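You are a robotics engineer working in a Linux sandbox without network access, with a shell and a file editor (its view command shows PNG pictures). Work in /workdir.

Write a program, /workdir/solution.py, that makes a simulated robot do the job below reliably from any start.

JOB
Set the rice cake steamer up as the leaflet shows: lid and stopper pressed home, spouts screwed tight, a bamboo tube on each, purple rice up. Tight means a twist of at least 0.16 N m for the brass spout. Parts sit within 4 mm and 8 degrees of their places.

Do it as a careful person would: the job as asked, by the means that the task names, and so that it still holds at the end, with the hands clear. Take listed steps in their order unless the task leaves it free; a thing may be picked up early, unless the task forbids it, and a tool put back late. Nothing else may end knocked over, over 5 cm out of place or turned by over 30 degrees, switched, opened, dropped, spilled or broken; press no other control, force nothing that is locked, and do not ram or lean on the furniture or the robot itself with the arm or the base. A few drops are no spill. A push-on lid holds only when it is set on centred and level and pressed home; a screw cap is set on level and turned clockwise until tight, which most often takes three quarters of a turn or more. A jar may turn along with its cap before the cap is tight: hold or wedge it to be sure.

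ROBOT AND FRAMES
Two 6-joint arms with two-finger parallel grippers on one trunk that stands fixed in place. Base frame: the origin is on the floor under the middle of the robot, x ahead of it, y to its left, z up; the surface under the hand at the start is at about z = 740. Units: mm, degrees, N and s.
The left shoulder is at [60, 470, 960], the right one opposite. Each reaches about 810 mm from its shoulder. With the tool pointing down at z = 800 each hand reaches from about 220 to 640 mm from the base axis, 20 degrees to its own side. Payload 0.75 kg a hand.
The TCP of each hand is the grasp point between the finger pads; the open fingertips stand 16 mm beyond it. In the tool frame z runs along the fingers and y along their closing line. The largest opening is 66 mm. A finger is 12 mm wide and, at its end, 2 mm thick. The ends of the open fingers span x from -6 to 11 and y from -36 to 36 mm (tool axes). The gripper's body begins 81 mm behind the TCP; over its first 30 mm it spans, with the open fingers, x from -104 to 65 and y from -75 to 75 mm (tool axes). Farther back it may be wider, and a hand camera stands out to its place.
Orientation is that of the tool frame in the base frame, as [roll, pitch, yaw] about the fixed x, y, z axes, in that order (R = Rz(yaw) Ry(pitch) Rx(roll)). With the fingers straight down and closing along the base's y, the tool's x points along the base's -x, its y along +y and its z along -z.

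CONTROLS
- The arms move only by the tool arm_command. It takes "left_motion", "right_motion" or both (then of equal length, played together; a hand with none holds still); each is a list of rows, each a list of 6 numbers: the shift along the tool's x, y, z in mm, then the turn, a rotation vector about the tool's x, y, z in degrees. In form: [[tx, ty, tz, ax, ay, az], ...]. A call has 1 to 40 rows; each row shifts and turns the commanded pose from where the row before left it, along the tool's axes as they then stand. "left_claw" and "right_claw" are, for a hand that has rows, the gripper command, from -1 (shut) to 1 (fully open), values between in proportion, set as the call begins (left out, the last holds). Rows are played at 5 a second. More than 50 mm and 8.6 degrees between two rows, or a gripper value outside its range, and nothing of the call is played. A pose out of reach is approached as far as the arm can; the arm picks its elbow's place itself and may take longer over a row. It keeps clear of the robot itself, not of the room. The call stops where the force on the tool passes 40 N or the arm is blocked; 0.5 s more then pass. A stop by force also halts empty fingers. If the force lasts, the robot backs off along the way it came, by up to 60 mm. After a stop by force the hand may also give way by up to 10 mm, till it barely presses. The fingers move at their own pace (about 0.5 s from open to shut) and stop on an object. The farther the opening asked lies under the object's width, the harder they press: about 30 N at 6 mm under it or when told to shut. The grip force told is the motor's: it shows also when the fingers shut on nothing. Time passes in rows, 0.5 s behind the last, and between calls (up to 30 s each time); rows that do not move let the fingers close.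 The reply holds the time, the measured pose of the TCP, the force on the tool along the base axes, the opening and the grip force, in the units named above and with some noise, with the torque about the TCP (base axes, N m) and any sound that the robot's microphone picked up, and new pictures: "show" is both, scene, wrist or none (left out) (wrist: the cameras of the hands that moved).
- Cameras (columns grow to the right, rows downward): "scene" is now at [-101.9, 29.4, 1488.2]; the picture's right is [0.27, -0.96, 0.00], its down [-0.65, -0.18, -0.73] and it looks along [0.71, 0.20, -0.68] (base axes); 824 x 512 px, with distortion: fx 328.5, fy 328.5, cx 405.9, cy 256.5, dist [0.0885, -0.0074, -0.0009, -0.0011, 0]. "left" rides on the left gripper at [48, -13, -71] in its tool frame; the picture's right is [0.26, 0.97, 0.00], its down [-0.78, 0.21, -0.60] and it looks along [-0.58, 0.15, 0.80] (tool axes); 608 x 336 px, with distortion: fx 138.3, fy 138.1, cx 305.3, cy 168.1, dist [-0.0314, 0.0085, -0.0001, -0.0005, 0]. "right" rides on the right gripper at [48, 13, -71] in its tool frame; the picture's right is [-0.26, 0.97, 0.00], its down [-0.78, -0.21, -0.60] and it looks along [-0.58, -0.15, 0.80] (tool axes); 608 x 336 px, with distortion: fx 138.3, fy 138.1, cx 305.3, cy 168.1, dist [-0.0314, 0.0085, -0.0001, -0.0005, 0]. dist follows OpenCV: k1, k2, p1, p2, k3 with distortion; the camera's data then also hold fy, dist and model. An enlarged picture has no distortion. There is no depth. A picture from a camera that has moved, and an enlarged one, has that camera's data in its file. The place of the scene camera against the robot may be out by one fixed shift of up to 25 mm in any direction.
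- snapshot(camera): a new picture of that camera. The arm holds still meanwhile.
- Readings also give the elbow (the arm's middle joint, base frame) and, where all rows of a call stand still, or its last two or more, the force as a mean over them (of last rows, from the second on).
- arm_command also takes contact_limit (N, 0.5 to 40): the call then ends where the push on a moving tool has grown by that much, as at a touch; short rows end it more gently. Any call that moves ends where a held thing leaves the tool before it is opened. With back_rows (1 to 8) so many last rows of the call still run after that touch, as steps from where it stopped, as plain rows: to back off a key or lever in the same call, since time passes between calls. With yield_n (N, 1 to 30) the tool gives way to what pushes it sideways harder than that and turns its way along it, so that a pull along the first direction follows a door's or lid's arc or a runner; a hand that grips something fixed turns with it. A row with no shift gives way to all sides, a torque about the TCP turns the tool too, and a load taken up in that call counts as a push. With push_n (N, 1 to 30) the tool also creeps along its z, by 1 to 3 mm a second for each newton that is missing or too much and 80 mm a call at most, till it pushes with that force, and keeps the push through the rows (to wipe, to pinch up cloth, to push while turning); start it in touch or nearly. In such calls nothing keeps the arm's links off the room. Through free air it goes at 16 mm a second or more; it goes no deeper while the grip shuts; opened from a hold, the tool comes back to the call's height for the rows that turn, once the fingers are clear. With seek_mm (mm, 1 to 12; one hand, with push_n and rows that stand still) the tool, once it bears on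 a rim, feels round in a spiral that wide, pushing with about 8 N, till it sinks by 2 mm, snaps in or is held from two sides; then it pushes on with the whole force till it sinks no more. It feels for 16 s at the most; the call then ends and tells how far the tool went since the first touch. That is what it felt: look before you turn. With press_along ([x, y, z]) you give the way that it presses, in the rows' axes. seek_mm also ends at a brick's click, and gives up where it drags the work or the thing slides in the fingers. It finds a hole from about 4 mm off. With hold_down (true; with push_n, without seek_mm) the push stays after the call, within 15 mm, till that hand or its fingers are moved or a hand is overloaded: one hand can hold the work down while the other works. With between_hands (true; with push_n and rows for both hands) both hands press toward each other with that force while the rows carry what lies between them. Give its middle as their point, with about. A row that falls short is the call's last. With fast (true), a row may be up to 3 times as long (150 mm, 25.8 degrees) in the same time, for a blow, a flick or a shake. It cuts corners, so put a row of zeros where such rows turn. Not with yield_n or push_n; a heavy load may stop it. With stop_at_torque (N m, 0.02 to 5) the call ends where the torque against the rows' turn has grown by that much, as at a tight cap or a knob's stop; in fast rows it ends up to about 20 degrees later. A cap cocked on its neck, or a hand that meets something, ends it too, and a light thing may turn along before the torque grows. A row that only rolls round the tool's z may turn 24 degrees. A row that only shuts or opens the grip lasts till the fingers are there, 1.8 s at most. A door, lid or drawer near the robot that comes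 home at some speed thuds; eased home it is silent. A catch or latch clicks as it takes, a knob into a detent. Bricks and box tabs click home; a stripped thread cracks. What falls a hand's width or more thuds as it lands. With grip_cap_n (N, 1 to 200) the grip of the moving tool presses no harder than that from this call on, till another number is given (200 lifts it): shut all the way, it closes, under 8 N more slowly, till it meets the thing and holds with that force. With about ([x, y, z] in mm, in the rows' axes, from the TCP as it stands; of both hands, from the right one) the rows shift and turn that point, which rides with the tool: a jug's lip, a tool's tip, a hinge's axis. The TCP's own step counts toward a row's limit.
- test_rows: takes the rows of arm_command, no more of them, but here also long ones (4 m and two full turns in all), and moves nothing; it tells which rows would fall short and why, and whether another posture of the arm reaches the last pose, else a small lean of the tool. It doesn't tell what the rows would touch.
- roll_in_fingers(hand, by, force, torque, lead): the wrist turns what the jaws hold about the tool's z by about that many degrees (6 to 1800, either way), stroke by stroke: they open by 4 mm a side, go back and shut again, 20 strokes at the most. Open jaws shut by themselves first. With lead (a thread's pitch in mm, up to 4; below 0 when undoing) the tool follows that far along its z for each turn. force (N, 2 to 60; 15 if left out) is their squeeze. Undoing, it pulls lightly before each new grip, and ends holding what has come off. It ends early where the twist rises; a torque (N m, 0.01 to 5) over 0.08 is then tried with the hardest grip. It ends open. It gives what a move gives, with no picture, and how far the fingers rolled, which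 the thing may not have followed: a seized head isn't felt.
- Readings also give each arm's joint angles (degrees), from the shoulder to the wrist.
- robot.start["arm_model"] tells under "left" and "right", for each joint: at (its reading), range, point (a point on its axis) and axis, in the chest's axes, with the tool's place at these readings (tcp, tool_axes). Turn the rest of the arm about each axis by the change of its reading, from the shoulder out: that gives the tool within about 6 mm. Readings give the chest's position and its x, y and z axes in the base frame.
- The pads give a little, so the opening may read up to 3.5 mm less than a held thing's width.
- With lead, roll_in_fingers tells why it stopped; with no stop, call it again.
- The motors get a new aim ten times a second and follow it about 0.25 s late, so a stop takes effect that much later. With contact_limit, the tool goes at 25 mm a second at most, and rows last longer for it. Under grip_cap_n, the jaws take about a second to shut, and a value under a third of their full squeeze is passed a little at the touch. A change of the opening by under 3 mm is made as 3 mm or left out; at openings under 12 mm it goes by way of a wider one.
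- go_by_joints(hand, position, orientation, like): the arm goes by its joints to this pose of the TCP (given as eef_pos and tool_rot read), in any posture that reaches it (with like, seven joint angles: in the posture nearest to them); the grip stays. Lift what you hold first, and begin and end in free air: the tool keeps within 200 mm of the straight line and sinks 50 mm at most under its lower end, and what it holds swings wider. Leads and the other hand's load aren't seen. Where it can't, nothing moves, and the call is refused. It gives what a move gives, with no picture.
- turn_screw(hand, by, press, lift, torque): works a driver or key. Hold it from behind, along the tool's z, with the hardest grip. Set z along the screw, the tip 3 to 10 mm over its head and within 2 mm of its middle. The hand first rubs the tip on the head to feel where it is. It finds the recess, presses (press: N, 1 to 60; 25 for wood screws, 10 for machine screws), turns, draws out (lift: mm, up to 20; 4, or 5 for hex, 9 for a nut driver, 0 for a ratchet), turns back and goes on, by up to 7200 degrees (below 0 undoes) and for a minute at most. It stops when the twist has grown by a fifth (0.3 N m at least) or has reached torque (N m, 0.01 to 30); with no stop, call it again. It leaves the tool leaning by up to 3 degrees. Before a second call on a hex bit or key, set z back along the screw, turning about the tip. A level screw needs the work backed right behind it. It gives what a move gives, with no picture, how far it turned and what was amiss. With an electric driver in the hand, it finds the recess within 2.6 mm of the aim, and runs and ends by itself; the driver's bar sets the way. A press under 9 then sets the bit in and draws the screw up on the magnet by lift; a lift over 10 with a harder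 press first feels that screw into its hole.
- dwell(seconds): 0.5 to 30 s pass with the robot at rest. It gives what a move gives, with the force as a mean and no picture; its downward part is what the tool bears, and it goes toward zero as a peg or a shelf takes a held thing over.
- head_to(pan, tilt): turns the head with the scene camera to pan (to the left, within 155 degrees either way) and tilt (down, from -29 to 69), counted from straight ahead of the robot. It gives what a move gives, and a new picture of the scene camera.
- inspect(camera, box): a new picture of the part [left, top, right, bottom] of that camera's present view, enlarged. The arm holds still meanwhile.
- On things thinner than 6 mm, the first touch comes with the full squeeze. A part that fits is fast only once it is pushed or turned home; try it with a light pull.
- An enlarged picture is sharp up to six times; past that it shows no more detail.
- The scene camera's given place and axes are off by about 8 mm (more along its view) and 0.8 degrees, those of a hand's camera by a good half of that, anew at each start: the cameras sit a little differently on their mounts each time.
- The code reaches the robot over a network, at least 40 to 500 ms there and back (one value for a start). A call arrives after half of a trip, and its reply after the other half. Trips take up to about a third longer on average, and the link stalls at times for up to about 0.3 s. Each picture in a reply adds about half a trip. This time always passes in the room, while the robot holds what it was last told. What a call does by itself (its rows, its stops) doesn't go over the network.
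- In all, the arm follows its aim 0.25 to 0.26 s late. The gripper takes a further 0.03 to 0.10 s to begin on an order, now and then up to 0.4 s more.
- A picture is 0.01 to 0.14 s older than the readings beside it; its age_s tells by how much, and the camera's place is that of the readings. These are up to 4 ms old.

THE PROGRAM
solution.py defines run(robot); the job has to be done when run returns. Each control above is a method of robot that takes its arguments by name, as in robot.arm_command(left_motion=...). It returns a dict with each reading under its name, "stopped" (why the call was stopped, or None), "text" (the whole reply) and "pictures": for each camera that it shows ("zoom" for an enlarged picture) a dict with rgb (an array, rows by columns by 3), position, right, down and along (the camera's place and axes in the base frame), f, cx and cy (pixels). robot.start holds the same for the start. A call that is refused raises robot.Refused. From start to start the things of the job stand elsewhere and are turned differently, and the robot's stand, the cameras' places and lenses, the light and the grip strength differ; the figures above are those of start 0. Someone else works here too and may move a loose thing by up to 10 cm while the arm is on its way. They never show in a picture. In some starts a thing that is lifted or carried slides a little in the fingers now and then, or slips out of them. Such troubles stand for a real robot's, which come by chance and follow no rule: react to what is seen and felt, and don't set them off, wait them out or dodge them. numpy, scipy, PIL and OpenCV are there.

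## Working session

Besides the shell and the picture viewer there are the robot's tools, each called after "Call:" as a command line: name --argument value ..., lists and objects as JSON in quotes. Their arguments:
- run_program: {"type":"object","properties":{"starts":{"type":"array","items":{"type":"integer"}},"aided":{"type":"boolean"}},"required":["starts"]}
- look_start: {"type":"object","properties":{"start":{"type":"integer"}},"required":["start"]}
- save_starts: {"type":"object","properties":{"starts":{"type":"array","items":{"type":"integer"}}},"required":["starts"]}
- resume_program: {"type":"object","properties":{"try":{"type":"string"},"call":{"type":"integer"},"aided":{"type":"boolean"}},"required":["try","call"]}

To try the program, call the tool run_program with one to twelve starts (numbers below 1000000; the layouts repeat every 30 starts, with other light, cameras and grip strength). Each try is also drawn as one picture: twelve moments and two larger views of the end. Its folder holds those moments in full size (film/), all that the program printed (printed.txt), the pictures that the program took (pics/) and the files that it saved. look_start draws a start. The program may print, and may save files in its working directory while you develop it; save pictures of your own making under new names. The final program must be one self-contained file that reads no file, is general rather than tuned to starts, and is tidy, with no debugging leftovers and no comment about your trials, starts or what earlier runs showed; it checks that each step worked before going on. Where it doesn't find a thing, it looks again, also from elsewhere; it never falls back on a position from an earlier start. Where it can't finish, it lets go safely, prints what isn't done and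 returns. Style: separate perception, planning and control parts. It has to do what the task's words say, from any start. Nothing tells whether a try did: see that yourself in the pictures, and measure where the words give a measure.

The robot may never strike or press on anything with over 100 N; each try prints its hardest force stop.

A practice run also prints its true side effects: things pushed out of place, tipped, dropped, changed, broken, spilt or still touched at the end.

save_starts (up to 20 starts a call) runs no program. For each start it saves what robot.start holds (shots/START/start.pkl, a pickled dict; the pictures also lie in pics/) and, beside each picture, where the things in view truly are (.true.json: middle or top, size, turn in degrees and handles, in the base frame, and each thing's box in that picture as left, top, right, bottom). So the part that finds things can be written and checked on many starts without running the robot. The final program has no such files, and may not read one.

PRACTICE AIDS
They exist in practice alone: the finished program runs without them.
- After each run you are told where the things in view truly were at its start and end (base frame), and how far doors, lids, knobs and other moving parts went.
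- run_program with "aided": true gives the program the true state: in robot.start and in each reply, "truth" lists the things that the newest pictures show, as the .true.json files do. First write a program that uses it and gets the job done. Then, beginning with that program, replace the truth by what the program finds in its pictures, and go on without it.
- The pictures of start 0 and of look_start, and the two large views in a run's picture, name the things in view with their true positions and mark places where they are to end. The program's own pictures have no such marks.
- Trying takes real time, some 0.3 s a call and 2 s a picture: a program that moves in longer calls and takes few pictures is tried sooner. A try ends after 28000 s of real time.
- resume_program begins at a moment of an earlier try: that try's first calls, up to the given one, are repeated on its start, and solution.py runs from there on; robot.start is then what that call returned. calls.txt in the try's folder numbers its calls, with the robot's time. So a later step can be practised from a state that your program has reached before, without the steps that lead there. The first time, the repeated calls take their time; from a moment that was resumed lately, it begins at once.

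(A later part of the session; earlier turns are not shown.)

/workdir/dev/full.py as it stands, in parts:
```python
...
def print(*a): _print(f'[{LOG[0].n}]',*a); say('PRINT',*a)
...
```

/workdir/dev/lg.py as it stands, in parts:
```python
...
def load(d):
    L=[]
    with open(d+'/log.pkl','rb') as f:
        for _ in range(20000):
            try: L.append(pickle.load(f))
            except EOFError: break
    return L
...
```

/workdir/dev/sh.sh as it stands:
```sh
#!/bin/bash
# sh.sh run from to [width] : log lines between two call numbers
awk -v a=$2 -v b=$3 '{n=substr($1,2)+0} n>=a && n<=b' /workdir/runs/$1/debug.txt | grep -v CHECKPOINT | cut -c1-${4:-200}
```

View /workdir/runs/027_start46/film.png

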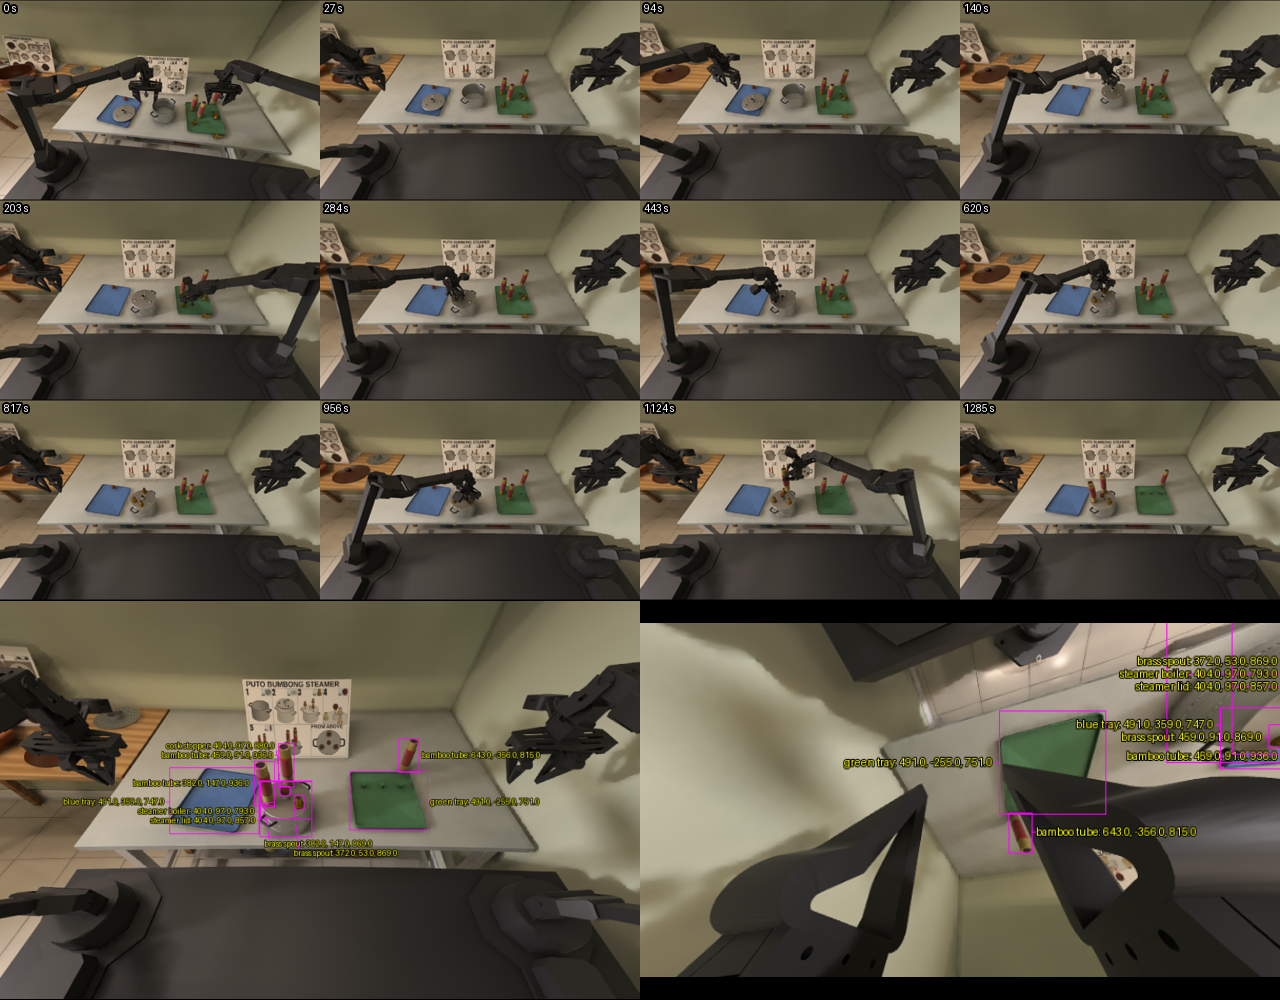

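```bash
cd /workdir; dev/sh.sh 027_start46 520 612 200 | tail -60; echo; dev/sh.sh 027_start30 320 410 220 | head -120
```

```text
[564 1204s]    vs tube true [457.0, 91.0, 987.0] y85 t1 err [8.6 0.7 0.7] lean 0.7 y-6
[565 1204s]    match lid:0.65/261 d[ 1.9 -0.4 -2.3  0.   0.3  0. ] boiler:0.54/358 d[-0.2  0.1 -0.2  0.1  0.1  0.2] tube:0.80/90 d[ 0.4  1.  -1.   0.3  0.2  0. ] tube:0.76/314 d[-1.5  0.2  1.7  0.9  0
[565 1204s]    vs lid true [404.0, 97.0, 857.0] y144 t0 err [ 9.3  0.9 -0.1] lean 0.1 y24
[566 1209s]  follow r [464.7  93.1 993.9] err [-3.8 -0.8 -4.1] [-0.3  0.3  0.5] F [-3.6 -2.9 -1.7] T [ 0.1  -0.04 -0.07] gap 35.3 33.2
[567 1209s]    match tube:0.80/92 d[ 0.  -1.2  0.1 -0.6 -0.1 -0. ] tube:0.79/50 d[ 0.3 -0.8  0.4 -0.1 -0.3  0. ]
[568 1209s]    match lid:0.68/240 d[ 1.6 -0.3 -1.8  0.1  0.3  0. ] tube:0.78/191 d[ 0.8  0.4 -0.1  0.1  0.3  0.1] boiler:0.57/290 d[-0.   0.1 -0.4  0.   0.1  0.1] tube:0.78/244 d[ 0.1  0.8 -0.5  0.3  
[569 1214s]  follow r [466.7  94.3 997.7] err [-1.8  0.4  1. ] [0.4 0.1 0.4] F [1.9 2.3 0.1] T [-0.02  0.05  0.09] gap 35.3 33.0
[573 1218s] ALIGNED [ 0.1 -0.1 32.5] lean 0.3
[575 1220s] DIP err [-0.6 -0.6 -1.6] F [-1.  -1.  -2.4]
[575 1220s] LOWERED to 23.0 [-0.6 -0.6 21.4] F [-1.  -1.  -2.4]
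[581 1227s] DIP err [0.3 1.2 2. ] F [3.7 3.5 2.1]
[582 1229s] INSERTED [-0.3  0.6  0. ]
[583 1232s]  follow r [455.3  57.5 989.8] err [-4.1 -0.3 -5.6] [-0.4  0.7  0.1] F [-1.3 -2.3 -0.8] T [0.   0.03 0.04] gap 52.4 0.0
[584 1232s]    match tube:0.78/136 d[-0.3 -1.1  0.9  0.1 -0.7 -0.1] lid:0.94/33 d[-0.2  0.3 -0.1  0.  -0.   0. ] tube:0.86/68 d[ 0.1 -0.2  0.   0.1 -0.2  0. ] stopper:0.72/48 d[ 0.4 -1.1  1.3 -0.4 -0.
[584 1232s]    vs tube true [459.0, 91.0, 936.0] y84 t0 err [9.4 2.4 0.7] lean 1.2 y-6
[584 1232s] STEP real 1587 blu[501,361,747]l0 gre[500,-258,750]l1 boi[413,97,792]l0 lid[413,98,857]l0F lea[734,73,871]l1 tub[468,93,937]l1 tub[391,149,936]l0F tub[667,-364,815]l179 spo[468,92,869]l0F 
[585 1240s]  follow r [ 289.7 -449.8 1061.6] err [-0.3 -0.2  1.4] [-0.6 -0.4 -0.4] F [-2.2  0.2 -2.3] T [-0.01 -0.08 -0.02] gap 52.4 0.0
[585 1240s] PRINT Setback: there is no way to take the tube
[590 1243s]    match blue tray:0.84/125 d[ 2.3 -0.7  0.5 -0.4  0.5  0.3]
[590 1243s]    match green tray:0.70/156 d[-1.7  1.9 -0.7 -0.2 -0.4 -0.4]
[590 1243s]    match boiler:0.61/288 d[ 0.3  0.3 -0.6 -0.1 -0.   0.1] lid:0.69/231 d[ 1.2 -0.2 -1.2  0.3  0.3 -0.1] tube:0.78/194 d[ 1.6  1.1 -1.7  1.  -0.1 -0.2] tube:0.80/201 d[ 0.6  1.  -0.9  0.3  
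[590 1243s]    match leaflet:0.80/33 d[-0.7 -2.2  0.1 -0.   0.  -0.3]
[590 1243s]    match tube:0.74/99 d[-1.7 -0.3  0.4  0.2  0.6 -0.1]
[590 1243s] STOCK blu[500,359,747]l0 gre[502,-256,750]l0 boi[413,97,792]l0 lid[414,98,857]l0F lea[734,71,871]l1 tub[468,93,937]l1F tub[391,149,936]l0F tub[668,-364,814]l178 spo[469,92,869]l0F spo[381,
[590 1243s] STEP real 1603 blu[500,359,747]l0 gre[502,-256,750]l0 boi[413,97,792]l0 lid[414,98,857]l0F lea[734,71,871]l1 tub[468,93,937]l1F tub[391,149,936]l0F tub[668,-364,814]l178 spo[469,92,869]l0F
[590 1243s] PRINT Setback: there is no way to take the tube
[595 1251s]    match blue tray:0.85/125 d[ 0.3 -0.3  0.4 -0.2  0.4  0. ]
[595 1251s]    match green tray:0.71/156 d[ 0.3  0.5 -0.6 -0.1 -0.3 -0. ]
[595 1251s]    match boiler:0.61/289 d[ 0.2  0.1 -0.5 -0.1 -0.   0.2] lid:0.69/232 d[ 1.1 -0.3 -1.3  0.2  0.3  0. ] tube:0.78/189 d[ 1.7  0.9 -1.7  0.3 -0.1 -0. ] tube:0.80/203 d[ 0.3  0.7 -0.7  0.2  
[595 1251s]    match leaflet:0.82/33 d[-0.4 -3.9  0.2 -0.  -0.  -0. ]
[595 1251s]    match tube:0.75/99 d[-0.6  0.1  0.1  0.1  0.5 -0.1]
[595 1251s] STOCK blu[500,359,747]l0 gre[502,-256,750]l0 boi[413,97,792]l0 lid[414,98,857]l0F lea[734,67,871]l1 tub[468,93,937]l0F tub[391,149,936]l0F tub[668,-364,814]l178 spo[469,92,869]l0F spo[381,
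[595 1251s] STEP real 1617 blu[500,359,747]l0 gre[502,-256,750]l0 boi[413,97,792]l0 lid[414,98,857]l0F lea[734,67,871]l1 tub[468,93,937]l0F tub[391,149,936]l0F tub[668,-364,814]l178 spo[469,92,869]l0F
[595 1251s] PRINT Setback: there is no way to take the tube
[600 1259s]    match blue tray:0.86/125 d[ 0.  -0.4  0.3 -0.2  0.3 -0. ]
[600 1259s]    match green tray:0.71/156 d[ 0.2  0.6 -0.7 -0.1 -0.3  0. ]
[600 1259s]    match boiler:0.61/289 d[ 0.3  0.1 -0.6 -0.1 -0.   0.2] lid:0.69/232 d[ 1.1 -0.3 -1.3  0.2  0.2  0. ] tube:0.79/189 d[ 1.6  0.7 -1.6  0.2  0.  -0.1] tube:0.80/203 d[ 0.4  0.6 -0.6  0.2  
[600 1259s]    match leaflet:0.84/33 d[-0.1 -0.1  0.1  0.  -0.   0. ]
[600 1259s]    match tube:0.75/98 d[-1.2 -0.2  0.6  0.1  0.2 -0.1]
[600 1259s] STOCK blu[500,359,747]l0 gre[502,-256,750]l0 boi[413,97,792]l0 lid[414,98,857]l0F lea[734,67,871]l1 tub[469,93,936]l0F tub[391,149,936]l0F tub[668,-364,814]l178 spo[469,92,869]l0F spo[381,
[600 1259s] STEP real 1632 blu[500,359,747]l0 gre[502,-256,750]l0 boi[413,97,792]l0 lid[414,98,857]l0F lea[734,67,871]l1 tub[469,93,936]l0F tub[391,149,936]l0F tub[668,-364,814]l178 spo[469,92,869]l0F
[600 1259s] PRINT Setback: there is no way to take the tube
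[605 1268s]    match blue tray:0.86/125 d[ 0.1 -0.2  0.2 -0.2  0.3  0. ]
[605 1268s]    match green tray:0.72/156 d[ 0.3  0.5 -0.7 -0.1 -0.2 -0. ]
[605 1268s]    match boiler:0.60/289 d[ 0.4  0.1 -0.7 -0.1 -0.1  0.2] lid:0.69/232 d[ 1.1 -0.3 -1.4  0.2  0.2  0. ] tube:0.78/189 d[ 1.4  0.6 -1.4  0.1  0.  -0.1] tube:0.79/205 d[ 0.2  0.4 -0.6  0.1  
[605 1268s]    match leaflet:0.82/33 d[-0.  0.  0. -0. -0. -0.]
[605 1268s]    match tube:0.75/98 d[-0.4 -0.   0.3  0.   0.3 -0.2]
[605 1268s] STOCK blu[500,359,747]l0 gre[502,-256,750]l0 boi[413,97,792]l0 lid[414,98,857]l0F lea[734,67,871]l1 tub[469,93,936]l0F tub[391,149,936]l0F tub[668,-364,814]l178 spo[469,92,869]l0F spo[381,
[605 1268s] STEP real 1647 blu[500,359,747]l0 gre[502,-256,750]l0 boi[413,97,792]l0 lid[414,98,857]l0F lea[734,67,871]l1 tub[469,93,936]l0F tub[391,149,936]l0F tub[668,-364,814]l178 spo[469,92,869]l0F
[605 1268s] PRINT Setback: there is no way to take the tube
[610 1276s]    match blue tray:0.86/125 d[ 0.1 -0.2  0.2 -0.1  0.2  0. ]
[610 1276s]    match green tray:0.72/156 d[ 0.2  0.5 -0.6 -0.1 -0.2 -0. ]
[610 1276s]    match boiler:0.60/289 d[ 0.3  0.1 -0.5 -0.1 -0.1  0.2] lid:0.69/232 d[ 1.  -0.3 -1.2  0.2  0.2  0. ] tube:0.78/189 d[ 1.5  0.6 -1.4  0.1 -0.  -0.1] tube:0.79/203 d[ 0.4  0.6 -0.7  0.2  
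[610 1276s]    match leaflet:0.83/33 d[-0.  0.  0. -0. -0. -0.]
[610 1276s]    match tube:0.75/98 d[-1.  -0.3  0.6  0.1  0.2 -0.2]
[610 1276s] STOCK blu[500,359,747]l0 gre[502,-256,750]l0 boi[413,97,792]l0 lid[414,98,857]l0F lea[734,67,871]l1 tub[469,93,936]l0F tub[391,149,936]l0F tub[668,-364,814]l178 spo[469,92,869]l0F spo[381,
[610 1276s] STEP real 1663 blu[500,359,747]l0 gre[502,-256,750]l0 boi[413,97,792]l0 lid[414,98,857]l0F lea[734,67,871]l1 tub[469,93,936]l0F tub[391,149,936]l0F tub[668,-364,814]l178 spo[469,92,869]l0F
[610 1276s] PRINT Setback: there is no way to take the tube
[612 1285s] PRINT Not done: tube, 2 of 3 fitted.
[612 1285s] END real 1670

[322 708s] DIP err [ 0.4  0.  -1.4] F [-0.7  0.4 -0.3]
[323 709s] SQUEEZE spout [ 2.9  0.1 10.1]
[325 712s]  press 8 l [361.5 131.9 870. ]  F [ 0.9 -1.5 14.4] T [0.07 0.03 0.04] gap 28.9 33.0
[326 715s]    reply: stopped in row 5 (left hand): the torque grew by the amount asked; the commanded pose is now the measured one
[326 715s] ROLL -147.8 {'stop_at_torque': 0.22} True l [362.1 132.  870. ]  F [ 0.7 -0.3  2.8] T [ 0.   -0.08 -0.16] gap 28.9 33.2
[330 718s]    match spout:0.79/106 d[ 0.7 -0.3 -0.2  0.2  0.3 -0.2] lid:0.65/110 d[-0.1  0.2  0.1 -0.  -0.2 -0.2] spout:0.73/39 d[ 1.3  0.2 -0.7 -0.1  0.4 -0.2]
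[330 718s]    vs spout true [363.0, 124.0, 869.0] y-71 t0 err [-1.   6.5  1. ] lean 1.5 y105
[330 718s] SEAT spout [-0.   0.3  0. ] lean 1.5
[330 718s]    vs spout true [363.0, 124.0, 869.0] y-71 t0 err [-1.   6.5  1. ] lean 1.5 y105 | lid true [413.0, 101.0, 857.0] y-55 t0 err [-0.8  5.5  0.6] lean 0.4 y-55
[331 723s]  follow l [363.7 129.7 921.2] err [-0.2  0.1  1.4] [-0.2 -0.1  0.2] F [ 0.4  0.4 -0.4] T [-0.03  0.06  0.02] gap 40.8 0.0
[331 723s] STEP real 997 blu[493,403,746]l0 gre[490,-202,750]l0 boi[411,106,793]l0 lid[412,107,858]l0F lea[723,-3,871]l0 tub[452,-288,820]l1 tub[550,-130,819]l0 tub[541,-225,819]l0 spo[362,130,870]l0F spo[458,138,870]l0F
[332 729s]  follow l [ 291.4  449.3 1062.5] err [ 1.4 -0.7  2.5] [-0.2 -0.5 -0.1] F [0.3 0.5 0.9] T [0.01 0.01 0.01] gap 40.8 0.1
[332 729s] TAKE right spout [ 608.17 -277.22  757.25] cost 4.8 pitch 102 roll 0 h 6 aux True
[333 736s]  follow r [ 565.2 -328.1  903.6] err [-2.2  1.4  0. ] [-0.   0.2  0.1] F [-0.9 -0.9 -0.3] T [-0.01  0.05  0.03] gap 39.8 0.1
[334 736s]    match spout:0.35/121 d[ 3.5 -2.3  6.6  1.8 -0.   0.2] tube:0.80/86 d[ 0.5  0.4  1.1 -0.3 -0.2 -0.1]
[335 736s]    match spout:0.44/97 d[ 1.  -1.8  1.3 -0.5  2.2 -0.1] tube:0.67/271 d[-1.2  0.3  2.3 -0.3 -0.5 -0. ] tube:0.72/381 d[-1.6  0.2  1.5 -0.  -0.1  0. ] tube:0.72/377 d[-2.4  0.7  2.   0.1  0.1  0. ]
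[335 736s]    vs spout true [604.0, -282.0, 757.0] y-92 t102 err [4.  4.7 0.1] lean 104.9 y-164
[336 741s]  follow r [ 605.6 -300.2  822.8] err [-0.4 -0.7  4.2] [ 0.1 -0.2  0. ] F [-5.6 -0.7  0.3] T [ 0.05 -0.14  0.  ] gap 39.8 0.1
[337 743s]  follow r [ 606.  -300.9  819.2] err [ 0.1 -1.3  0.8] [-0.1 -0.2  0. ] F [-4.8 -1.5 -1.7] T [ 0.04 -0.12 -0.02] gap 39.8 0.0
[338 743s]    match spout:0.32/180 d[ 3.1 -2.2  5.2  0.3 -1.2  0. ]
[339 743s]    match spout:0.43/96 d[ 0.2 -0.3  0.3  0.   1.1  0.1] tube:0.69/273 d[-0.5  0.1  1.3 -0.2 -0.4 -0. ] tube:0.72/381 d[-1.3  0.2  1.1 -0.  -0.1 -0. ] tube:0.72/377 d[-1.8  0.6  1.6  0.   0.  -0. ]
[339 743s]    vs spout true [604.0, -282.0, 757.0] y-92 t102 err [ 4.2  5.  -0.3] lean 105.7 y-164
[340 748s]  follow r [ 604.6 -291.   795.1] err [1.2 0.5 0.5] [-0.   0.1  0. ] F [-3.7 -2.   0.1] T [ 0.03 -0.1  -0.01] gap 39.8 0.0
[341 748s]    match spout:0.30/177 d[ 2.6 -2.1  4.6 -0.2  1.1 -0. ]
[342 748s]    match spout:0.50/89 d[-0.3  0.5 -0.7  0.2 -0.  -0. ] tube:0.70/273 d[-0.9  0.4  1.7 -0.2 -0.4  0. ] tube:0.72/381 d[-1.4  0.2  1.3 -0.  -0.   0. ] tube:0.73/377 d[-1.6  0.6  1.5  0.  -0.   0. ]
[342 748s]    vs spout true [604.0, -282.0, 757.0] y-92 t102 err [ 4.4  5.2 -0.5] lean 105.8 y-164
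[343 753s]  follow r [ 603.9 -281.4  779.6] err [3.9 2.2 8.6] [ 0.6 -0.9  0. ] F [-2.7 -0.4  5. ] T [ 0.13  0.   -0.02] gap 40.5 2.2
[344 755s]  follow r [ 604.4 -281.5  779.2] err [4.3 2.1 8.3] [ 0.9 -1.  -0.2] F [-1.5 -0.2  8. ] T [ 0.27 -0.04  0.01] gap 40.5 1.8
[345 757s]  follow r [ 595.7 -281.   766.7] err [-4.4  2.5 -4.2] [0.2 0.7 0.3] F [0.  0.4 4.4] T [0.11 0.11 0.1 ] gap 40.1 1.5
[346 758s]  follow r [ 599.2 -284.2  768.2] err [-0.9 -0.6 -2.7] [-0.3 -0.   0.1] F [2.2 0.4 2.1] T [0.02 0.14 0.14] gap 39.8 0.4
[347 760s]  follow r [ 599.8 -283.7  771.2] err [-0.3 -0.2  0.2] [-0.1  0.   0.1] F [-2.9  0.1  0.6] T [0.   0.   0.01] gap 39.8 0.1
[347 760s] SQUEEZE spout [ 2.7  0.  11.7]
[348 761s] PRINT Setback: the fingers closed to 0 mm on the spout
[352 767s]  follow r [ 609.  -304.   817.3] err [ 0.7 -2.9 -1.5] [-0.5  0.  -0.2] F [ 5.5  0.3 -0.9] T [-0.02  0.13  0.03] gap 40.1 0.1
[353 772s]  follow r [ 288.  -449.4 1058.8] err [-2.   0.6 -1.3] [-0.3  0.6 -0.6] F [ 0.  -1.  -0.6] T [ 0.    0.12 -0.01] gap 40.1 0.0
[356 772s]    match blue tray:0.89/128 d[-3.5  0.9 -1.  -0.4  0.1 -0. ]
[356 772s]    match green tray:0.84/117 d[-0.6  2.   1.5 -0.1 -0.2  0.6]
[356 772s]    match boiler:0.64/294 d[ 0.1  0.6 -1.1 -0.1  0.2  0.6] lid:0.68/325 d[ 0.2  1.6 -1.7 -0.2 -0.1  0.2] spout:0.81/106 d[-0.1 -0.8 -1.   0.2 -0.1  0.3] spout:0.83/81 d[ 2.1 -0.1 -2.5 -0.   0.1  0.3]
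[356 772s]    match leaflet:0.75/36 d[-3.6 -1.1  0.8  0.1 -0.   0.6]
[356 772s]    match tube:0.84/168 d[ 4.4 -0.1  0.5  0.   0.2  0. ]
[356 772s]    match tube:0.84/166 d[ 3.9  0.7 -0.1  0.1  0.  -0. ]
[356 772s]    match tube:0.84/163 d[ 4.8  0.6  0.2  0.1  0.1 -0. ]
[356 772s]    match spout:0.39/58 d[ -8.2 -10.4 -12.6  -7.5   1.2  -1.6]
[356 772s]    match stopper:0.75/52 d[ 0.9  1.  -1.  -0.  -0.2 -0. ]
[356 772s]    match spout:0.00/0 d[0. 0. 0. 0. 0. 0.]
[356 772s]    match spout:0.00/0 d[0. 0. 0. 0. 0. 0.]
[356 772s]    match spout:0.00/0 d[ 2.1  1.4  0.4 -1.   0.6 -0.1]
[356 772s]    match spout:0.00/0 d[0. 0. 0. 0. 0. 0.]
[356 772s]    match spout:0.49/28 d[-3.3  3.1 -8.5  6.5 -1.6  0.9]
[356 772s]    match spout:0.42/38 d[-3.3  1.5 -5.   5.   2.2  0.7]
[356 772s]    match spout:0.35/51 d[-16.9 -20.9 -14.1  -9.5  -0.   -1.3]
[356 772s]    match spout:0.45/48 d[ 2.1  0.2 -2.5  0.6 -0.4 -0. ]
[356 772s]    match spout:0.35/54 d[-4.2  5.5 -3.5  3.1  1.8  0.4]
[356 772s]    match spout:0.47/54 d[ 1.2  4.6  0.1 16.8 -4.6  2.3]
[356 772s]    match spout:0.43/43 d[ 0.2  1.4 -0.1  3.2  0.4  0.5]
[356 772s]    match spout:0.57/23 d[-8.1  3.  -7.4  0.5  3.9  0.1]
[356 772s]    match spout:0.44/34 d[1.  4.1 1.4 8.9 3.4 1.2]
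[356 772s]    match spout:0.42/48 d[ 2.9 -0.7 -3.6 -0.2  0.  -0. ]
[356 772s]    match spout:0.42/45 d[-8.  -0.1 -4.5  7.8  5.2  1. ]
[356 772s]    match spout:0.33/46 d[ 6.   8.3  3.9  4.5 -1.2  0.6]
[356 772s]    match spout:0.41/52 d[-30.6  25.1 -18.   -4.8   4.9  -0.6]
[356 772s]    match spout:0.38/48 d[-9.2  6.2  3.6  3.3 -2.1  0.4]
[356 772s]    match spout:0.00/0 d[0. 0. 0. 0. 0. 0.]
[356 772s]    match spout:0.00/0 d[0. 0. 0. 0. 0. 0.]
[356 772s]    match spout:0.00/0 d[ 2.1  1.4  0.4 -1.   0.6 -0.1]
[356 772s]    match spout:0.00/0 d[0. 0. 0. 0. 0. 0.]
[356 772s]    match spout:0.49/28 d[-3.3  3.1 -8.5  6.5 -1.6  0.9]
[356 772s]    match spout:0.42/38 d[-3.3  1.5 -5.   5.   2.2  0.7]
[356 772s]    match spout:0.35/51 d[-16.9 -20.9 -14.1  -9.5  -0.   -1.3]
[356 772s]    match spout:0.45/48 d[ 2.1  0.2 -2.5  0.6 -0.4 -0. ]
[356 772s]    match spout:0.35/54 d[-4.2  5.5 -3.5  3.1  1.8  0.4]
[356 772s]    match spout:0.47/54 d[ 1.2  4.6  0.1 16.8 -4.6  2.3]
[356 772s]    match spout:0.43/43 d[ 0.2  1.4 -0.1  3.2  0.4  0.5]
[356 772s]    match spout:0.57/23 d[-8.1  3.  -7.4  0.5  3.9  0.1]
[356 772s]    match spout:0.44/34 d[1.  4.1 1.4 8.9 3.4 1.2]
[356 772s]    match spout:0.42/48 d[ 2.9 -0.7 -3.6 -0.2  0.  -0. ]
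[356 772s]    match spout:0.42/45 d[-8.  -0.1 -4.5  7.8  5.2  1. ]
[356 772s]    match spout:0.33/46 d[ 6.   8.3  3.9  4.5 -1.2  0.6]
[356 772s]    match spout:0.41/52 d[-30.6  25.1 -18.   -4.8   4.9  -0.6]
[356 772s]    match spout:0.38/48 d[-9.2  6.2  3.6  3.3 -2.1  0.4]
[356 772s] STOCK blu[492,407,746]l1 gre[494,-200,750]l0 boi[412,107,793]l0 lid[413,107,857]l0F lea[720,-3,871]l0 tub[457,-287,820]l0 tub[554,-129,819]l0 tub[546,-223,820]l0 spo[363,130,870]l0F spo[458,139,870]l0F spo[623
[356 772s] STEP real 1082 blu[492,407,746]l1 gre[494,-200,750]l0 boi[412,107,793]l0 lid[413,107,857]l0F lea[720,-3,871]l0 tub[457,-287,820]l0 tub[554,-129,819]l0 tub[546,-223,820]l0 spo[363,130,870]l0F spo[458,139,870]l0
[356 772s] TAKE right spout [ 623.28 -270.45  757.  ] cost 4.8 pitch 102 roll 0 h 6 aux True
[357 800s]  follow r [ 570.1 -320.5  892. ] err [ 1.2 -0.5 -6. ] [-0.   0.3 -0.5] F [0.5 0.8 0.5] T [ 0.04 -0.04  0.04] gap 40.1 0.0
[358 800s]    match spout:0.48/113 d[ 2.6 -0.7  3.9 -6.7 -4.5 -0.9]
[358 800s]    vs spout true [612.0, -268.0, 757.0] y-135 t101 err [14.4 -1.8 -1.2] lean 99.6 y170
[359 803s]  follow r [ 611.5 -291.4  812.7] err [ 1.3 -1.9 -3.2] [-0.2  0.  -0.2] F [ 4.3  0.4 -0.1] T [-0.01  0.11  0.05] gap 40.1 0.1
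[360 805s]  follow r [ 608.7 -290.9  812. ] err [-1.6 -1.4 -4. ] [-0.1  0.5  0.2] F [-0.7 -0.5 -0.3] T [-0.02  0.11  0.01] gap 40.1 0.0
[361 806s]  follow r [ 611.5 -289.7  813.1] err [ 1.2 -0.2 -2.8] [-0.  -0.1 -0.1] F [ 4.   0.5 -0.3] T [-0.01  0.12  0.06] gap 40.1 0.0
[362 807s]  follow r [ 610.2 -290.2  814.3] err [-0.  -0.7 -1.6] [-0.3  0.2 -0.1] F [-1.9 -0.2 -0.3] T [-0.01 -0.07 -0.03] gap 40.1 0.0
[363 807s]    match spout:0.41/186 d[ 1.5 -0.4  0.1  0.3 -0.8  0.1]
[363 807s] PRINT Setback: the spout is not where it was
[366 816s]  follow r [ 289.7 -450.  1061.1] err [-0.3 -0.   1.1] [ 0.  -0.9 -0.1] F [-0.7 -0.7 -1. ] T [ 0.03 -0.09  0.02] gap 40.1 0.0
[369 816s]    match blue tray:0.92/128 d[ 0.2  4.3 -4.3  0.  -0.1 -0.1]
[369 816s]    match green tray:0.83/123 d[-0.3 -0.4  0.5 -0.  -0.2  0. ]
[369 816s]    match boiler:0.62/292 d[ 0.2  0.5 -1.1 -0.   0.2  0.2] lid:0.68/326 d[ 0.2  1.1 -1.4 -0.2 -0.1 -0.1] spout:0.81/89 d[ 0.  -0.2 -0.5  0.3 -0.1 -0. ] spout:0.82/81 d[ 0.9 -0.3 -1.4  0.   0.2  0. ]
[369 816s]    match leaflet:0.89/36 d[-3.1  0.7  0.8  0.1 -0.  -0.6]
[369 816s]    match tube:0.84/171 d[-0.8  0.3  0.6  0.1  0.2  0. ]
[369 816s]    match tube:0.84/166 d[-0.3  0.1  0.2  0.1  0.1 -0. ]
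[369 816s]    match tube:0.83/163 d[-0.1  0.1  0.   0.1  0.1 -0. ]
[369 816s]    match stopper:0.74/53 d[ 0.1  0.  -0.   0.2 -0.1  0. ]
[369 816s]    match spout:0.00/0 d[0. 0. 0. 0. 0. 0.]
[369 816s]    match spout:0.00/0 d[ 1.9  1.3  0.4 -0.9  0.6 -0.1]
[369 816s]    match spout:0.00/0 d[0.9 0.2 0.6 0.  0.4 0. ]
[369 816s]    match spout:0.00/0 d[0. 0. 0. 0. 0. 0.]
[369 816s]    match spout:0.60/24 d[-5.5  2.6 -4.3  0.6  2.7  0.1]
[369 816s]    match spout:0.42/47 d[ 9.3 11.1 15.   6.1  4.1  0.8]
[369 816s]    match spout:0.44/36 d[0.5 2.7 4.6 5.1 4.5 0.7]
[369 816s]    match spout:0.46/48 d[ 10.   -1.9 -10.7   1.7  -0.9  -0. ]
[369 816s]    match spout:0.35/52 d[ 4.4 -3.4  2.3  5.6  3.2  0.8]
[369 816s]    match spout:0.31/48 d[-2.8  0.2 -1.8  5.   1.2  0.7]
[369 816s]    match spout:0.48/41 d[ 4.8  1.8 -1.8  0.6 -1.5  0.2]
[369 816s]    match spout:0.58/23 d[-4.8  2.5 -1.9  1.1  3.1  0.1]
[369 816s]    match spout:0.40/33 d[ 7.8  1.5 11.4  3.3  2.   0.4]
[369 816s]    match spout:0.45/39 d[1.7 6.5 3.5 4.5 4.7 0.6]
[369 816s]    match spout:0.43/49 d[-0.3  1.1 -0.3  0.2 -0.3 -0. ]
[369 816s]    match spout:0.33/46 d[ 1.9  3.5  0.6  3.9 -1.7  0.5]
[369 816s]    match spout:0.36/52 d[ 0.9 -0.3 -0.   3.1  1.9  0.4]
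[369 816s]    match spout:0.53/28 d[-5.8 -1.6  4.  -0.   0.8  0. ]
[369 816s]    match spout:0.00/0 d[0. 0. 0. 0. 0. 0.]
```

```bash
cd /workdir && cat dev/tools.py; head -c 3000 runs/027_start46/debug.txt; ls runs/027_start46 | head -30; ls runs/027_start46/pics | head -20
```

```text
# ---------------------------------------------------------------- development only
import pickle, time, traceback
np.set_printoptions(precision=2, suppress=True, linewidth=200)
class Log:
    def __init__(s,robot):
        s.r=robot; s.n=0; s.Refused=robot.Refused; s.start=robot.start; s.truth={}; s.t=0; s.add('start',{},robot.start)
    def add(s,n,kw,r):
        d={k:v for k,v in r.items() if k!='pictures'}
        d['pictures']={k:{a:b for a,b in v.items() if a!='rgb'} for k,v in (r.get('pictures') or {}).items()}
        if r.get('truth') and r.get('pictures'): s.truth=r['truth']
        s.t=r.get('t',s.t)
        with open('log.pkl','ab') as f: pickle.dump((n,kw,d),f)
        if 'left_eef_pos' in r:
            e=extra(r)
            if e: say('   reply:',e[:300])
    def __getattr__(s,n):
        def f(**kw):
            r=getattr(s.r,n)(**kw); s.n+=1; s.add(n,kw,r); return r
        return f
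LOG=[None]
def extra(r):
    ks=('t:','left_','right_','chest','head pan','left joints','right joints','stops so far')
    return ' | '.join(l for l in r['text'].split('\n') if l and not l.startswith(ks))
def say(*a):
    with open('debug.txt','a') as f: f.write(' '.join(map(str,[f'[{LOG[0].n} {LOG[0].t:.0f}s]' if LOG[0] else '',*a]))+'\n')
NAMES={'steamer boiler':(BOILER,52.5),'steamer lid':(LID,20),'cork stopper':(CORK,14.5),'brass spout':(SPOUT,20),'bamboo tube':(TUBE,75),'green tray':(GREEN_TRAY,11),'blue tray':(BLUE_TRAY,7)}
def truth_pose(o):
    k,h=NAMES[o['name']]; return k,shift(*o['centre'])@rz(o['yaw'])@ry(o['tilt'] if o['tilt']>3 else 0)@shift(z=-h)
def versus(world,things=None):
    out=[]
    for t in things or world.things:
        c=[o for o in LOG[0].truth if o['name'] in NAMES and NAMES[o['name']][0] is t.kind]
        if c:
            o=min(c,key=lambda o:norm(np.array(o['centre'])-t.middle)); out.append(f"{t.kind.name} true {o['centre']} y{o['yaw']:.0f} t{o['tilt']} err {np.round(t.middle-o['centre'],1)} lean {lean(t.pose):.1f} y{bearing(t.pose[:3,0]):.0f}")
    say('   vs',' | '.join(out))
_Match=Match
PICS=[True]
class Match(_Match):
    def __init__(s,view,kinds,poses,spread,blockers):
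        super().__init__(view,kinds,poses,spread,blockers)
        say('   match',' '.join(f"{k.name}:{sc:.2f}/{len(o)} d{np.round(s.steps[6*i:6*i+6],1)}" for i,(k,sc,o) in enumerate(zip(kinds,s.scores,s.outlines))))
        if PICS[0]:
            im=(255*(view.rgb/255)**.75).astype(np.uint8)
            for i,o in enumerate(s.outlines):
                if len(o):
                    for T,c in ((poses[i],(255,80,255)),(s.pose(i),(0,255,255) if s.scores[i]>World.GOOD_FIT else (255,0,0))):
                        for u,v in np.round(o.at(T)[0]).astype(int):
                            if 0<=u<im.shape[1] and 0<=v<im.shape[0]: im[v,u]=c
            cv2.putText(im,' '.join(f'{k.name}:{x:.2f}' for k,x in zip(kinds,s.scores)),(2,im.shape[0]-4),0,.45,(255,255,0))
            cv2.imwrite(f'm{LOG[0].n:04d}.png',im[...,::-1])
def state(arm,label='',T=None):
    h=arm.hand; e='' if T is None else f'err {np.round(h.pose[:3,3]-T[:3,3],1)} {np.round(to_step(h.pose@inv(T))[3:],1)}'
    say(label,arm.side[0],np.round(h.pose[:3,3],1),e,'F',arm.reading('force'),'T',arm.reading('ft_torque'),'gap',h.gap,arm.reading('grip_force'))
_follow=Arm.follow
def follow(s,path,*a,**k):
    try: _follow(s,path,*a,**k)
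    finally: state(s,' follow',s.hand.pose_at(path[-1]))
Arm.follow=follow
_press=Arm.press
def press(s,force):
    r=_press(s,force); state(s,f' press {force}'); return r
Arm.press=press
class _P(pickle.Pickler):
    def persistent_id(s,o):
        if isinstance(o,Log): return 'robot'
        if isinstance(o,type) and globals().get(o.__name__) is o: return 'g:'+o.__name__
        if isinstance(o,Kind):
            for n,v in globals().items():
                if v is o: return 'g:'+n
    def reducer_override(s,o):
        c=type(o)
        if globals().get(c.__name__) is c and c.__module__==Log.__module__ and not isinstance(o,BaseException): return (object.__new__,(c,),o.__dict__)
        return NotImplemented
class _U(pickle.Unpickler):
    def persistent_load(s,i): return LOG[0] if i=='robot' else globals()[i[2:]]
def checkpoint(name,obj):
    with open(f'ck_{name}_{LOG[0].n}.pkl','wb') as f: _P(f).dump(obj)
    say('CHECKPOINT',name)
def restore(robot,path):
    LOG[0]=Log(robot); LOG[0].n=int(path.rsplit('_',1)[1][:-4])
    with open('/workdir/runs/'+path,'rb') as f: return _U(f).load()
[3 6s]  follow l [ 289.7  450.1 1060.2] err [-0.3  0.1  0.2] [-0.1 -0.1 -0. ] F [ 0.2 -0.4  0.8] T [ 0.02 -0.05 -0.01] gap 65.9 0.0
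[6 12s]  follow r [ 288.9 -449.1 1060.6] err [-1.1  0.9  0.6] [-0.   0.   0.1] F [-0.2 -0.1 -0.7] T [ 0.02 -0.02 -0.02] gap 65.9 0.1
[12 13s]    match blue tray:0.83/158 d[-2.3 -5.2  5.2  0.5 -0.2 -0.9]
[12 13s]    match blue tray:0.55/160 d[-12.7  -7.8  30.   -0.   -0.2  -0.7]
[12 13s]    match blue tray:0.46/152 d[-43.2 -15.8 -45.3   0.4  -0.6  -9.7]
[12 13s]    match blue tray:0.47/154 d[-11.7  12.6 -17.3   0.3  -0.3  10.8]
[12 13s]    match blue tray:0.22/154 d[-28.1  -5.3 -27.6  -0.1  -0.   -7.6]
[12 13s]    match blue tray:0.39/154 d[  3.8   5.3 -20.4   0.1  -0.1 -11. ]
[12 13s]    match blue tray:0.60/160 d[-13.8 -33.6  29.   -0.1  -0.4   9.2]
[13 13s]    match green tray:0.63/196 d[ 2.1  7.7 -8.3  0.6  0.3 -0.4]
[13 13s]    match green tray:0.38/196 d[-0.8  4.2 -3.1  0.1  0.2 -0.3]
[13 13s]    match green tray:0.63/196 d[-3.8 11.3 -8.5  0.5  0.3  9.6]
[13 13s]    match green tray:0.40/196 d[-0.4 -4.2 -2.2 -0.1  0.3  4.5]
[13 13s]    match green tray:0.34/196 d[-37.9  -5.8  30.4  -0.4  -0.    8.6]
[13 13s]    match green tray:0.24/196 d[ 27.   -8.4  34.1  -0.1   0.3 -10.9]
[13 13s]    match green tray:0.37/196 d[ 13.3   8.4 -14.   -0.3  -0.4 -12.6]
[14 13s]    match boiler:0.28/743 d[-13.1 -33.2 -38.1   0.3  -0.4  -5.4]
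[14 13s]    match boiler:0.29/719 d[ 41.6   2.8 -44.8  -0.    1.   -0.9]
[14 13s]    match boiler:0.27/726 d[ 28.   22.1 -38.1  -0.2   0.5   1.6]
[14 13s]    match boiler:0.26/728 d[ 35.1 -16.  -38.6   0.3   0.4  -0.5]
[14 13s]    match boiler:0.26/741 d[ 21.9 -30.4 -37.6   0.6   0.2  -0.4]
[15 13s]    match boiler:0.51/751 d[10.   5.8 14.2  0.7 -0.2 -4.2]
[15 13s]    match boiler:0.48/748 d[-9.9  5.7 14.2 -0.1  0.7  2.3]
[15 13s]    match boiler:0.49/734 d[-11.5  -0.   14.2  -0.5   0.6   2.9]
[15 13s]    match boiler:0.47/768 d[ 5.5  9.6 14.   0.6  0.2 -0.8]
[15 13s]    match boiler:0.45/774 d[-0.1 11.2 14.   0.5  0.5 -0.7]
[15 13s]    match boiler:0.45/764 d[-5.2  8.8 13.3  0.   0.6  0.4]
[15 13s]    match boiler:0.55/754 d[-5.5 -5.5  8.7 -0.5 -0.   0.3]
[16 13s]    match lid:0.68/438 d[-2.   0.2  3.3 -0.8  0.8  1. ]
[16 13s]    match lid:0.55/440 d[-1.9 -1.   3.2 -1.1  0.3 -0.5]
[16 13s]    match lid:0.55/438 d[-0.9  1.9  3.3  0.3  1.1  0.4]
[16 13s]    match lid:0.56/438 d[-15.8  13.9   3.2  -1.    0.4   3.7]
[16 13s]    match lid:0.55/438 d[12.2  9.8  3.2  0.5  1.   0.6]
[17 13s]    match leaflet:0.95/100 d[-13.1   2.7  11.3  -0.1  -0.   -1.7]
[17 13s]    match leaflet:0.40/100 d[ 5.2 -1.8 -6.  -0.3 -0.1 11.3]
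[17 13s]    match leaflet:0.25/100 d[ 33.4  15.7 -24.6  -0.1  -0.    2.2]
[17 13s]    match leaflet:0.33/100 d[-4.5 -1.9 -2.7  0.2  0.1 -9.7]
[17 13s]    match leaflet:0.34/100 d[ 15.6  -5.3  -8.4   0.2   0.  -11.9]
[17 13s]    match tube:0.75/163 d[ 1.8 -1.2 -4.3 -0.1  1.  -0. ]
[17 13s]    match tube:0.69/148 d[-2.5 -0.6  3.5  0.1  0.4  0. ]
[17 13s]    match tube:0.74/168 d[-1.4 -calls.txt
ck_job_111.pkl
ck_job_220.pkl
ck_job_245.pkl
ck_job_28.pkl
ck_job_328.pkl
ck_job_376.pkl
ck_job_460.pkl
ck_job_504.pkl
ck_job_543.pkl
ck_job_584.pkl
ck_job_590.pkl
ck_job_595.pkl
ck_job_600.pkl
ck_job_605.pkl
ck_job_610.pkl
ck_job_71.pkl
ck_job_83.pkl
debug.txt
film
film.png
log.pkl
m0012.png
m0013.png
m0014.png
m0015.png
m0016.png
m0017.png
m0018.png
m0020.png
000_left.json
000_left.png
000_right.json
000_right.png
000_scene.json
000_scene.png
009_scene.json
009_scene.png
010_zoom.json
010_zoom.png
011_zoom.json
011_zoom.png
012_zoom.json
012_zoom.png
013_scene.json
013_scene.png
014_zoom.json
014_zoom.png
015_zoom.json
015_zoom.png
```

```bash
cd /workdir && ls runs/027_start30/m03[345]*.png; cat dev/mont.py; cat dev/replay.py
```

```text
runs/027_start30/m0330.png
runs/027_start30/m0334.png
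runs/027_start30/m0335.png
runs/027_start30/m0338.png
runs/027_start30/m0339.png
runs/027_start30/m0341.png
runs/027_start30/m0342.png
runs/027_start30/m0356.png
runs/027_start30/m0358.png
import sys,numpy as np
from PIL import Image,ImageDraw
def mont(files,out,cols=3,w=550):
    ims=[]
    for f in files:
        im=Image.open(f).convert('RGB') if isinstance(f,str) else Image.fromarray(f)
        im=im.resize((w,int(im.height*w/im.width)),Image.LANCZOS)
        if isinstance(f,str): ImageDraw.Draw(im).text((3,3),f.split('/')[-1],fill=(255,255,0))
        ims.append(im)
    h=max(i.height for i in ims); rows=(len(ims)+cols-1)//cols
    M=Image.new('RGB',(w*cols,h*rows))
    for k,i in enumerate(ims): M.paste(i,((k%cols)*w,(k//cols)*h))
    M.save(out)
if __name__=='__main__':
    mont(sys.argv[3:],'/workdir/viz/m.png',int(sys.argv[1]),int(sys.argv[2]))
exec(open('/workdir/dev/off.py').read())
class Replay:
    class Refused(Exception): pass
    def __init__(s,run,n=0):
        s.L=loadlog(run); s.n=n; s.start=s.get(0)
    def get(s,n):
        d=dict(s.L[n][2]); d['pictures']={k:(loadpic(v['file']) if 'file' in v else v) for k,v in d['pictures'].items()}; return d
    def __getattr__(s,name):
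        def f(**kw):
            s.n+=1; assert s.L[s.n][0]==name,(s.n,name,s.L[s.n][0]); return s.get(s.n)
        return f
if __name__=='__main__':
  for run in sys.argv[1:]:
    r=Replay(run); job=Job(r); w=job.world
    k=next(i for i,l in enumerate(r.L) if l[0]=='head_to'); r.n=k-1; w.note(r.L[k-1][2]); w.aim_head(); job.surveyor.survey()
    print(run,' '.join(f"{t.kind.name[:3]}{np.round(t.middle).astype(int).tolist()}l{lean(t.pose):.0f}".replace(' ','') for t in w.things))
```

```bash
cd /workdir && R=runs/027_start30; python3 dev/mont.py 3 600 $R/m0334.png $R/m0335.png $R/m0338.png $R/m0339.png $R/m0341.png $R/m0342.png $R/m0358.png $R/m0363.png $R/m0356.png; grep -E "^\[17 " runs/027_start46/debug.txt | grep tube | head -40; grep STOCK runs/027_start46/debug.txt | head -1; python3 - <<'E'
import pickle
f=open('/workdir/runs/027_start46/log.pkl','rb'); n,kw,d=pickle.load(f)
for o in d['truth']: print(o)
E
```

```text
[17 13s]    match tube:0.75/163 d[ 1.8 -1.2 -4.3 -0.1  1.  -0. ]
[17 13s]    match tube:0.69/148 d[-2.5 -0.6  3.5  0.1  0.4  0. ]
[17 13s]    match tube:0.74/168 d[-1.4 -1.6  3.1 -0.4  0.4  0. ]
[17 13s]    match tube:0.67/158 d[ 3.5  0.9 -5.4  0.7 -0.1 -0. ]
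[17 13s]    match tube:0.39/154 d[ 12.7   5.7 -10.5   0.4  -0.4   0. ]
[17 13s]    match tube:0.71/62 d[ 7.6  4.  -5.5 -0.1  1.1 -0. ]
[17 13s]    match tube:0.40/145 d[-1.5 -0.4  5.4  1.9 -2.7 -0. ]
[17 13s]    match tube:0.67/73 d[ 3.8 -3.2 -4.2 -0.1  1.1 -0. ]
[17 13s]    match tube:0.57/44 d[ 4.7  0.7 -3.5 -0.5 -0.2  0. ]
[17 13s]    match tube:0.41/161 d[  9.6   5.2 -17.7   2.    2.1  -0. ]
[17 13s]    match tube:0.33/159 d[-3.3  1.4 -0.2 -0.1 -0.6  0. ]
[17 13s]    match tube:0.32/164 d[-4.8 -0.5  0.  -0.2  2.6 -0. ]
[17 13s]    match tube:0.41/151 d[-13.7  -5.1   8.6  -1.2   1.2  -0.1]
[17 13s]    match tube:0.75/156 d[ 1.3 -1.  -3.6 -0.1  0.8 -0. ]
[17 13s]    match tube:0.69/147 d[-2.  -0.4  3.2  0.2  0.4  0. ]
[17 13s]    match tube:0.75/164 d[-1.9 -1.5  3.7 -0.5  0.3 -0. ]
[17 13s]    match tube:0.69/152 d[ 4.3  1.  -6.2  0.7 -0.2 -0. ]
[17 13s]    match tube:0.76/91 d[-1.3  0.4  1.4 -0.2  1.8  0. ]
[17 13s]    match tube:0.72/99 d[ 8.5 -5.4 -8.6 -0.1  1.3 -0. ]
[17 13s]    match tube:0.55/72 d[ 8.3  5.8 -7.5  1.7  0.5 -0.1]
[17 13s]    match tube:0.40/150 d[ 16.9   7.7 -16.4   0.3   0.9  -0. ]
[17 13s]    match tube:0.42/140 d[-5.7  0.6  4.2  1.2 -0.  -0. ]
[17 13s]    match tube:0.51/67 d[-9.8  1.2  7.9 -1.8  0.7  0. ]
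[17 13s]    match tube:0.44/116 d[-19.3  -9.2  16.8   1.   -0.1   0. ]
[17 13s]    match tube:0.42/156 d[-3.2  1.  -3.8  2.3  1.3  0. ]
[17 13s]    match tube:0.38/151 d[-2.2 -0.3 -5.9  0.3  2.5  0. ]
[28 94s] STOCK blu[502,359,746]l1 gre[500,-259,750]l0 boi[486,33,793]l0 lid[468,324,765]l1 lea[733,72,871]l0 tub[560,-186,819]l0 tub[499,-227,820]l0 tub[666,-365,815]l179 spo[505,-341,756]l102 spo[348,-319,754]l101 spo[435,-186,764]l0 sto[611,354,758]l0
{'name': 'steamer boiler', 'centre': [477.0, 33.0, 792.0], 'size': [221.0, 157.0, 105.0], 'yaw': 139.0, 'tilt': 0, 'foot_top_z': [740.0, 845.0]}
{'name': 'bamboo tube', 'centre': [550.0, -185.0, 819.0], 'size': [37.0, 37.0, 150.0], 'yaw': 90.0, 'tilt': 0, 'foot_top_z': [744.0, 894.0]}
{'name': 'bamboo tube', 'centre': [643.0, -356.0, 815.0], 'size': [37.0, 37.0, 150.0], 'yaw': 86.0, 'tilt': 0, 'foot_top_z': [740.0, 890.0]}
{'name': 'bamboo tube', 'centre': [489.0, -227.0, 819.0], 'size': [37.0, 37.0, 150.0], 'yaw': -63.0, 'tilt': 0, 'foot_top_z': [744.0, 894.0]}
{'name': 'steamer lid', 'centre': [458.0, 323.0, 765.0], 'size': [162.0, 162.0, 40.0], 'yaw': 165.0, 'tilt': 1, 'foot_top_z': [744.0, 786.0]}
{'name': 'cork stopper', 'centre': [601.0, 354.0, 758.0], 'size': [28.0, 28.0, 29.0], 'yaw': -9.0, 'tilt': 0, 'foot_top_z': [744.0, 773.0]}
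{'name': 'brass spout', 'centre': [425.0, -185.0, 764.0], 'size': [30.0, 30.0, 40.0], 'yaw': 90.0, 'tilt': 0, 'foot_top_z': [744.0, 784.0]}
{'name': 'brass spout', 'centre': [495.0, -338.0, 757.0], 'size': [30.0, 30.0, 40.0], 'yaw': -161.0, 'tilt': 101, 'foot_top_z': [736.0, 777.0]}
{'name': 'brass spout', 'centre': [339.0, -318.0, 753.0], 'size': [30.0, 30.0, 40.0], 'yaw': -73.0, 'tilt': 102, 'foot_top_z': [733.0, 773.0]}
{'name': 'green tray', 'centre': [490.0, -255.0, 751.0], 'size': [240.0, 270.0, 22.0], 'yaw': -90.0, 'tilt': 0, 'foot_top_z': [740.0, 762.0]}
{'name': 'blue tray', 'centre': [491.0, 359.0, 747.0], 'size': [240.0, 270.0, 14.0], 'yaw': -100.0, 'tilt': 0, 'foot_top_z': [740.0, 754.0]}
```

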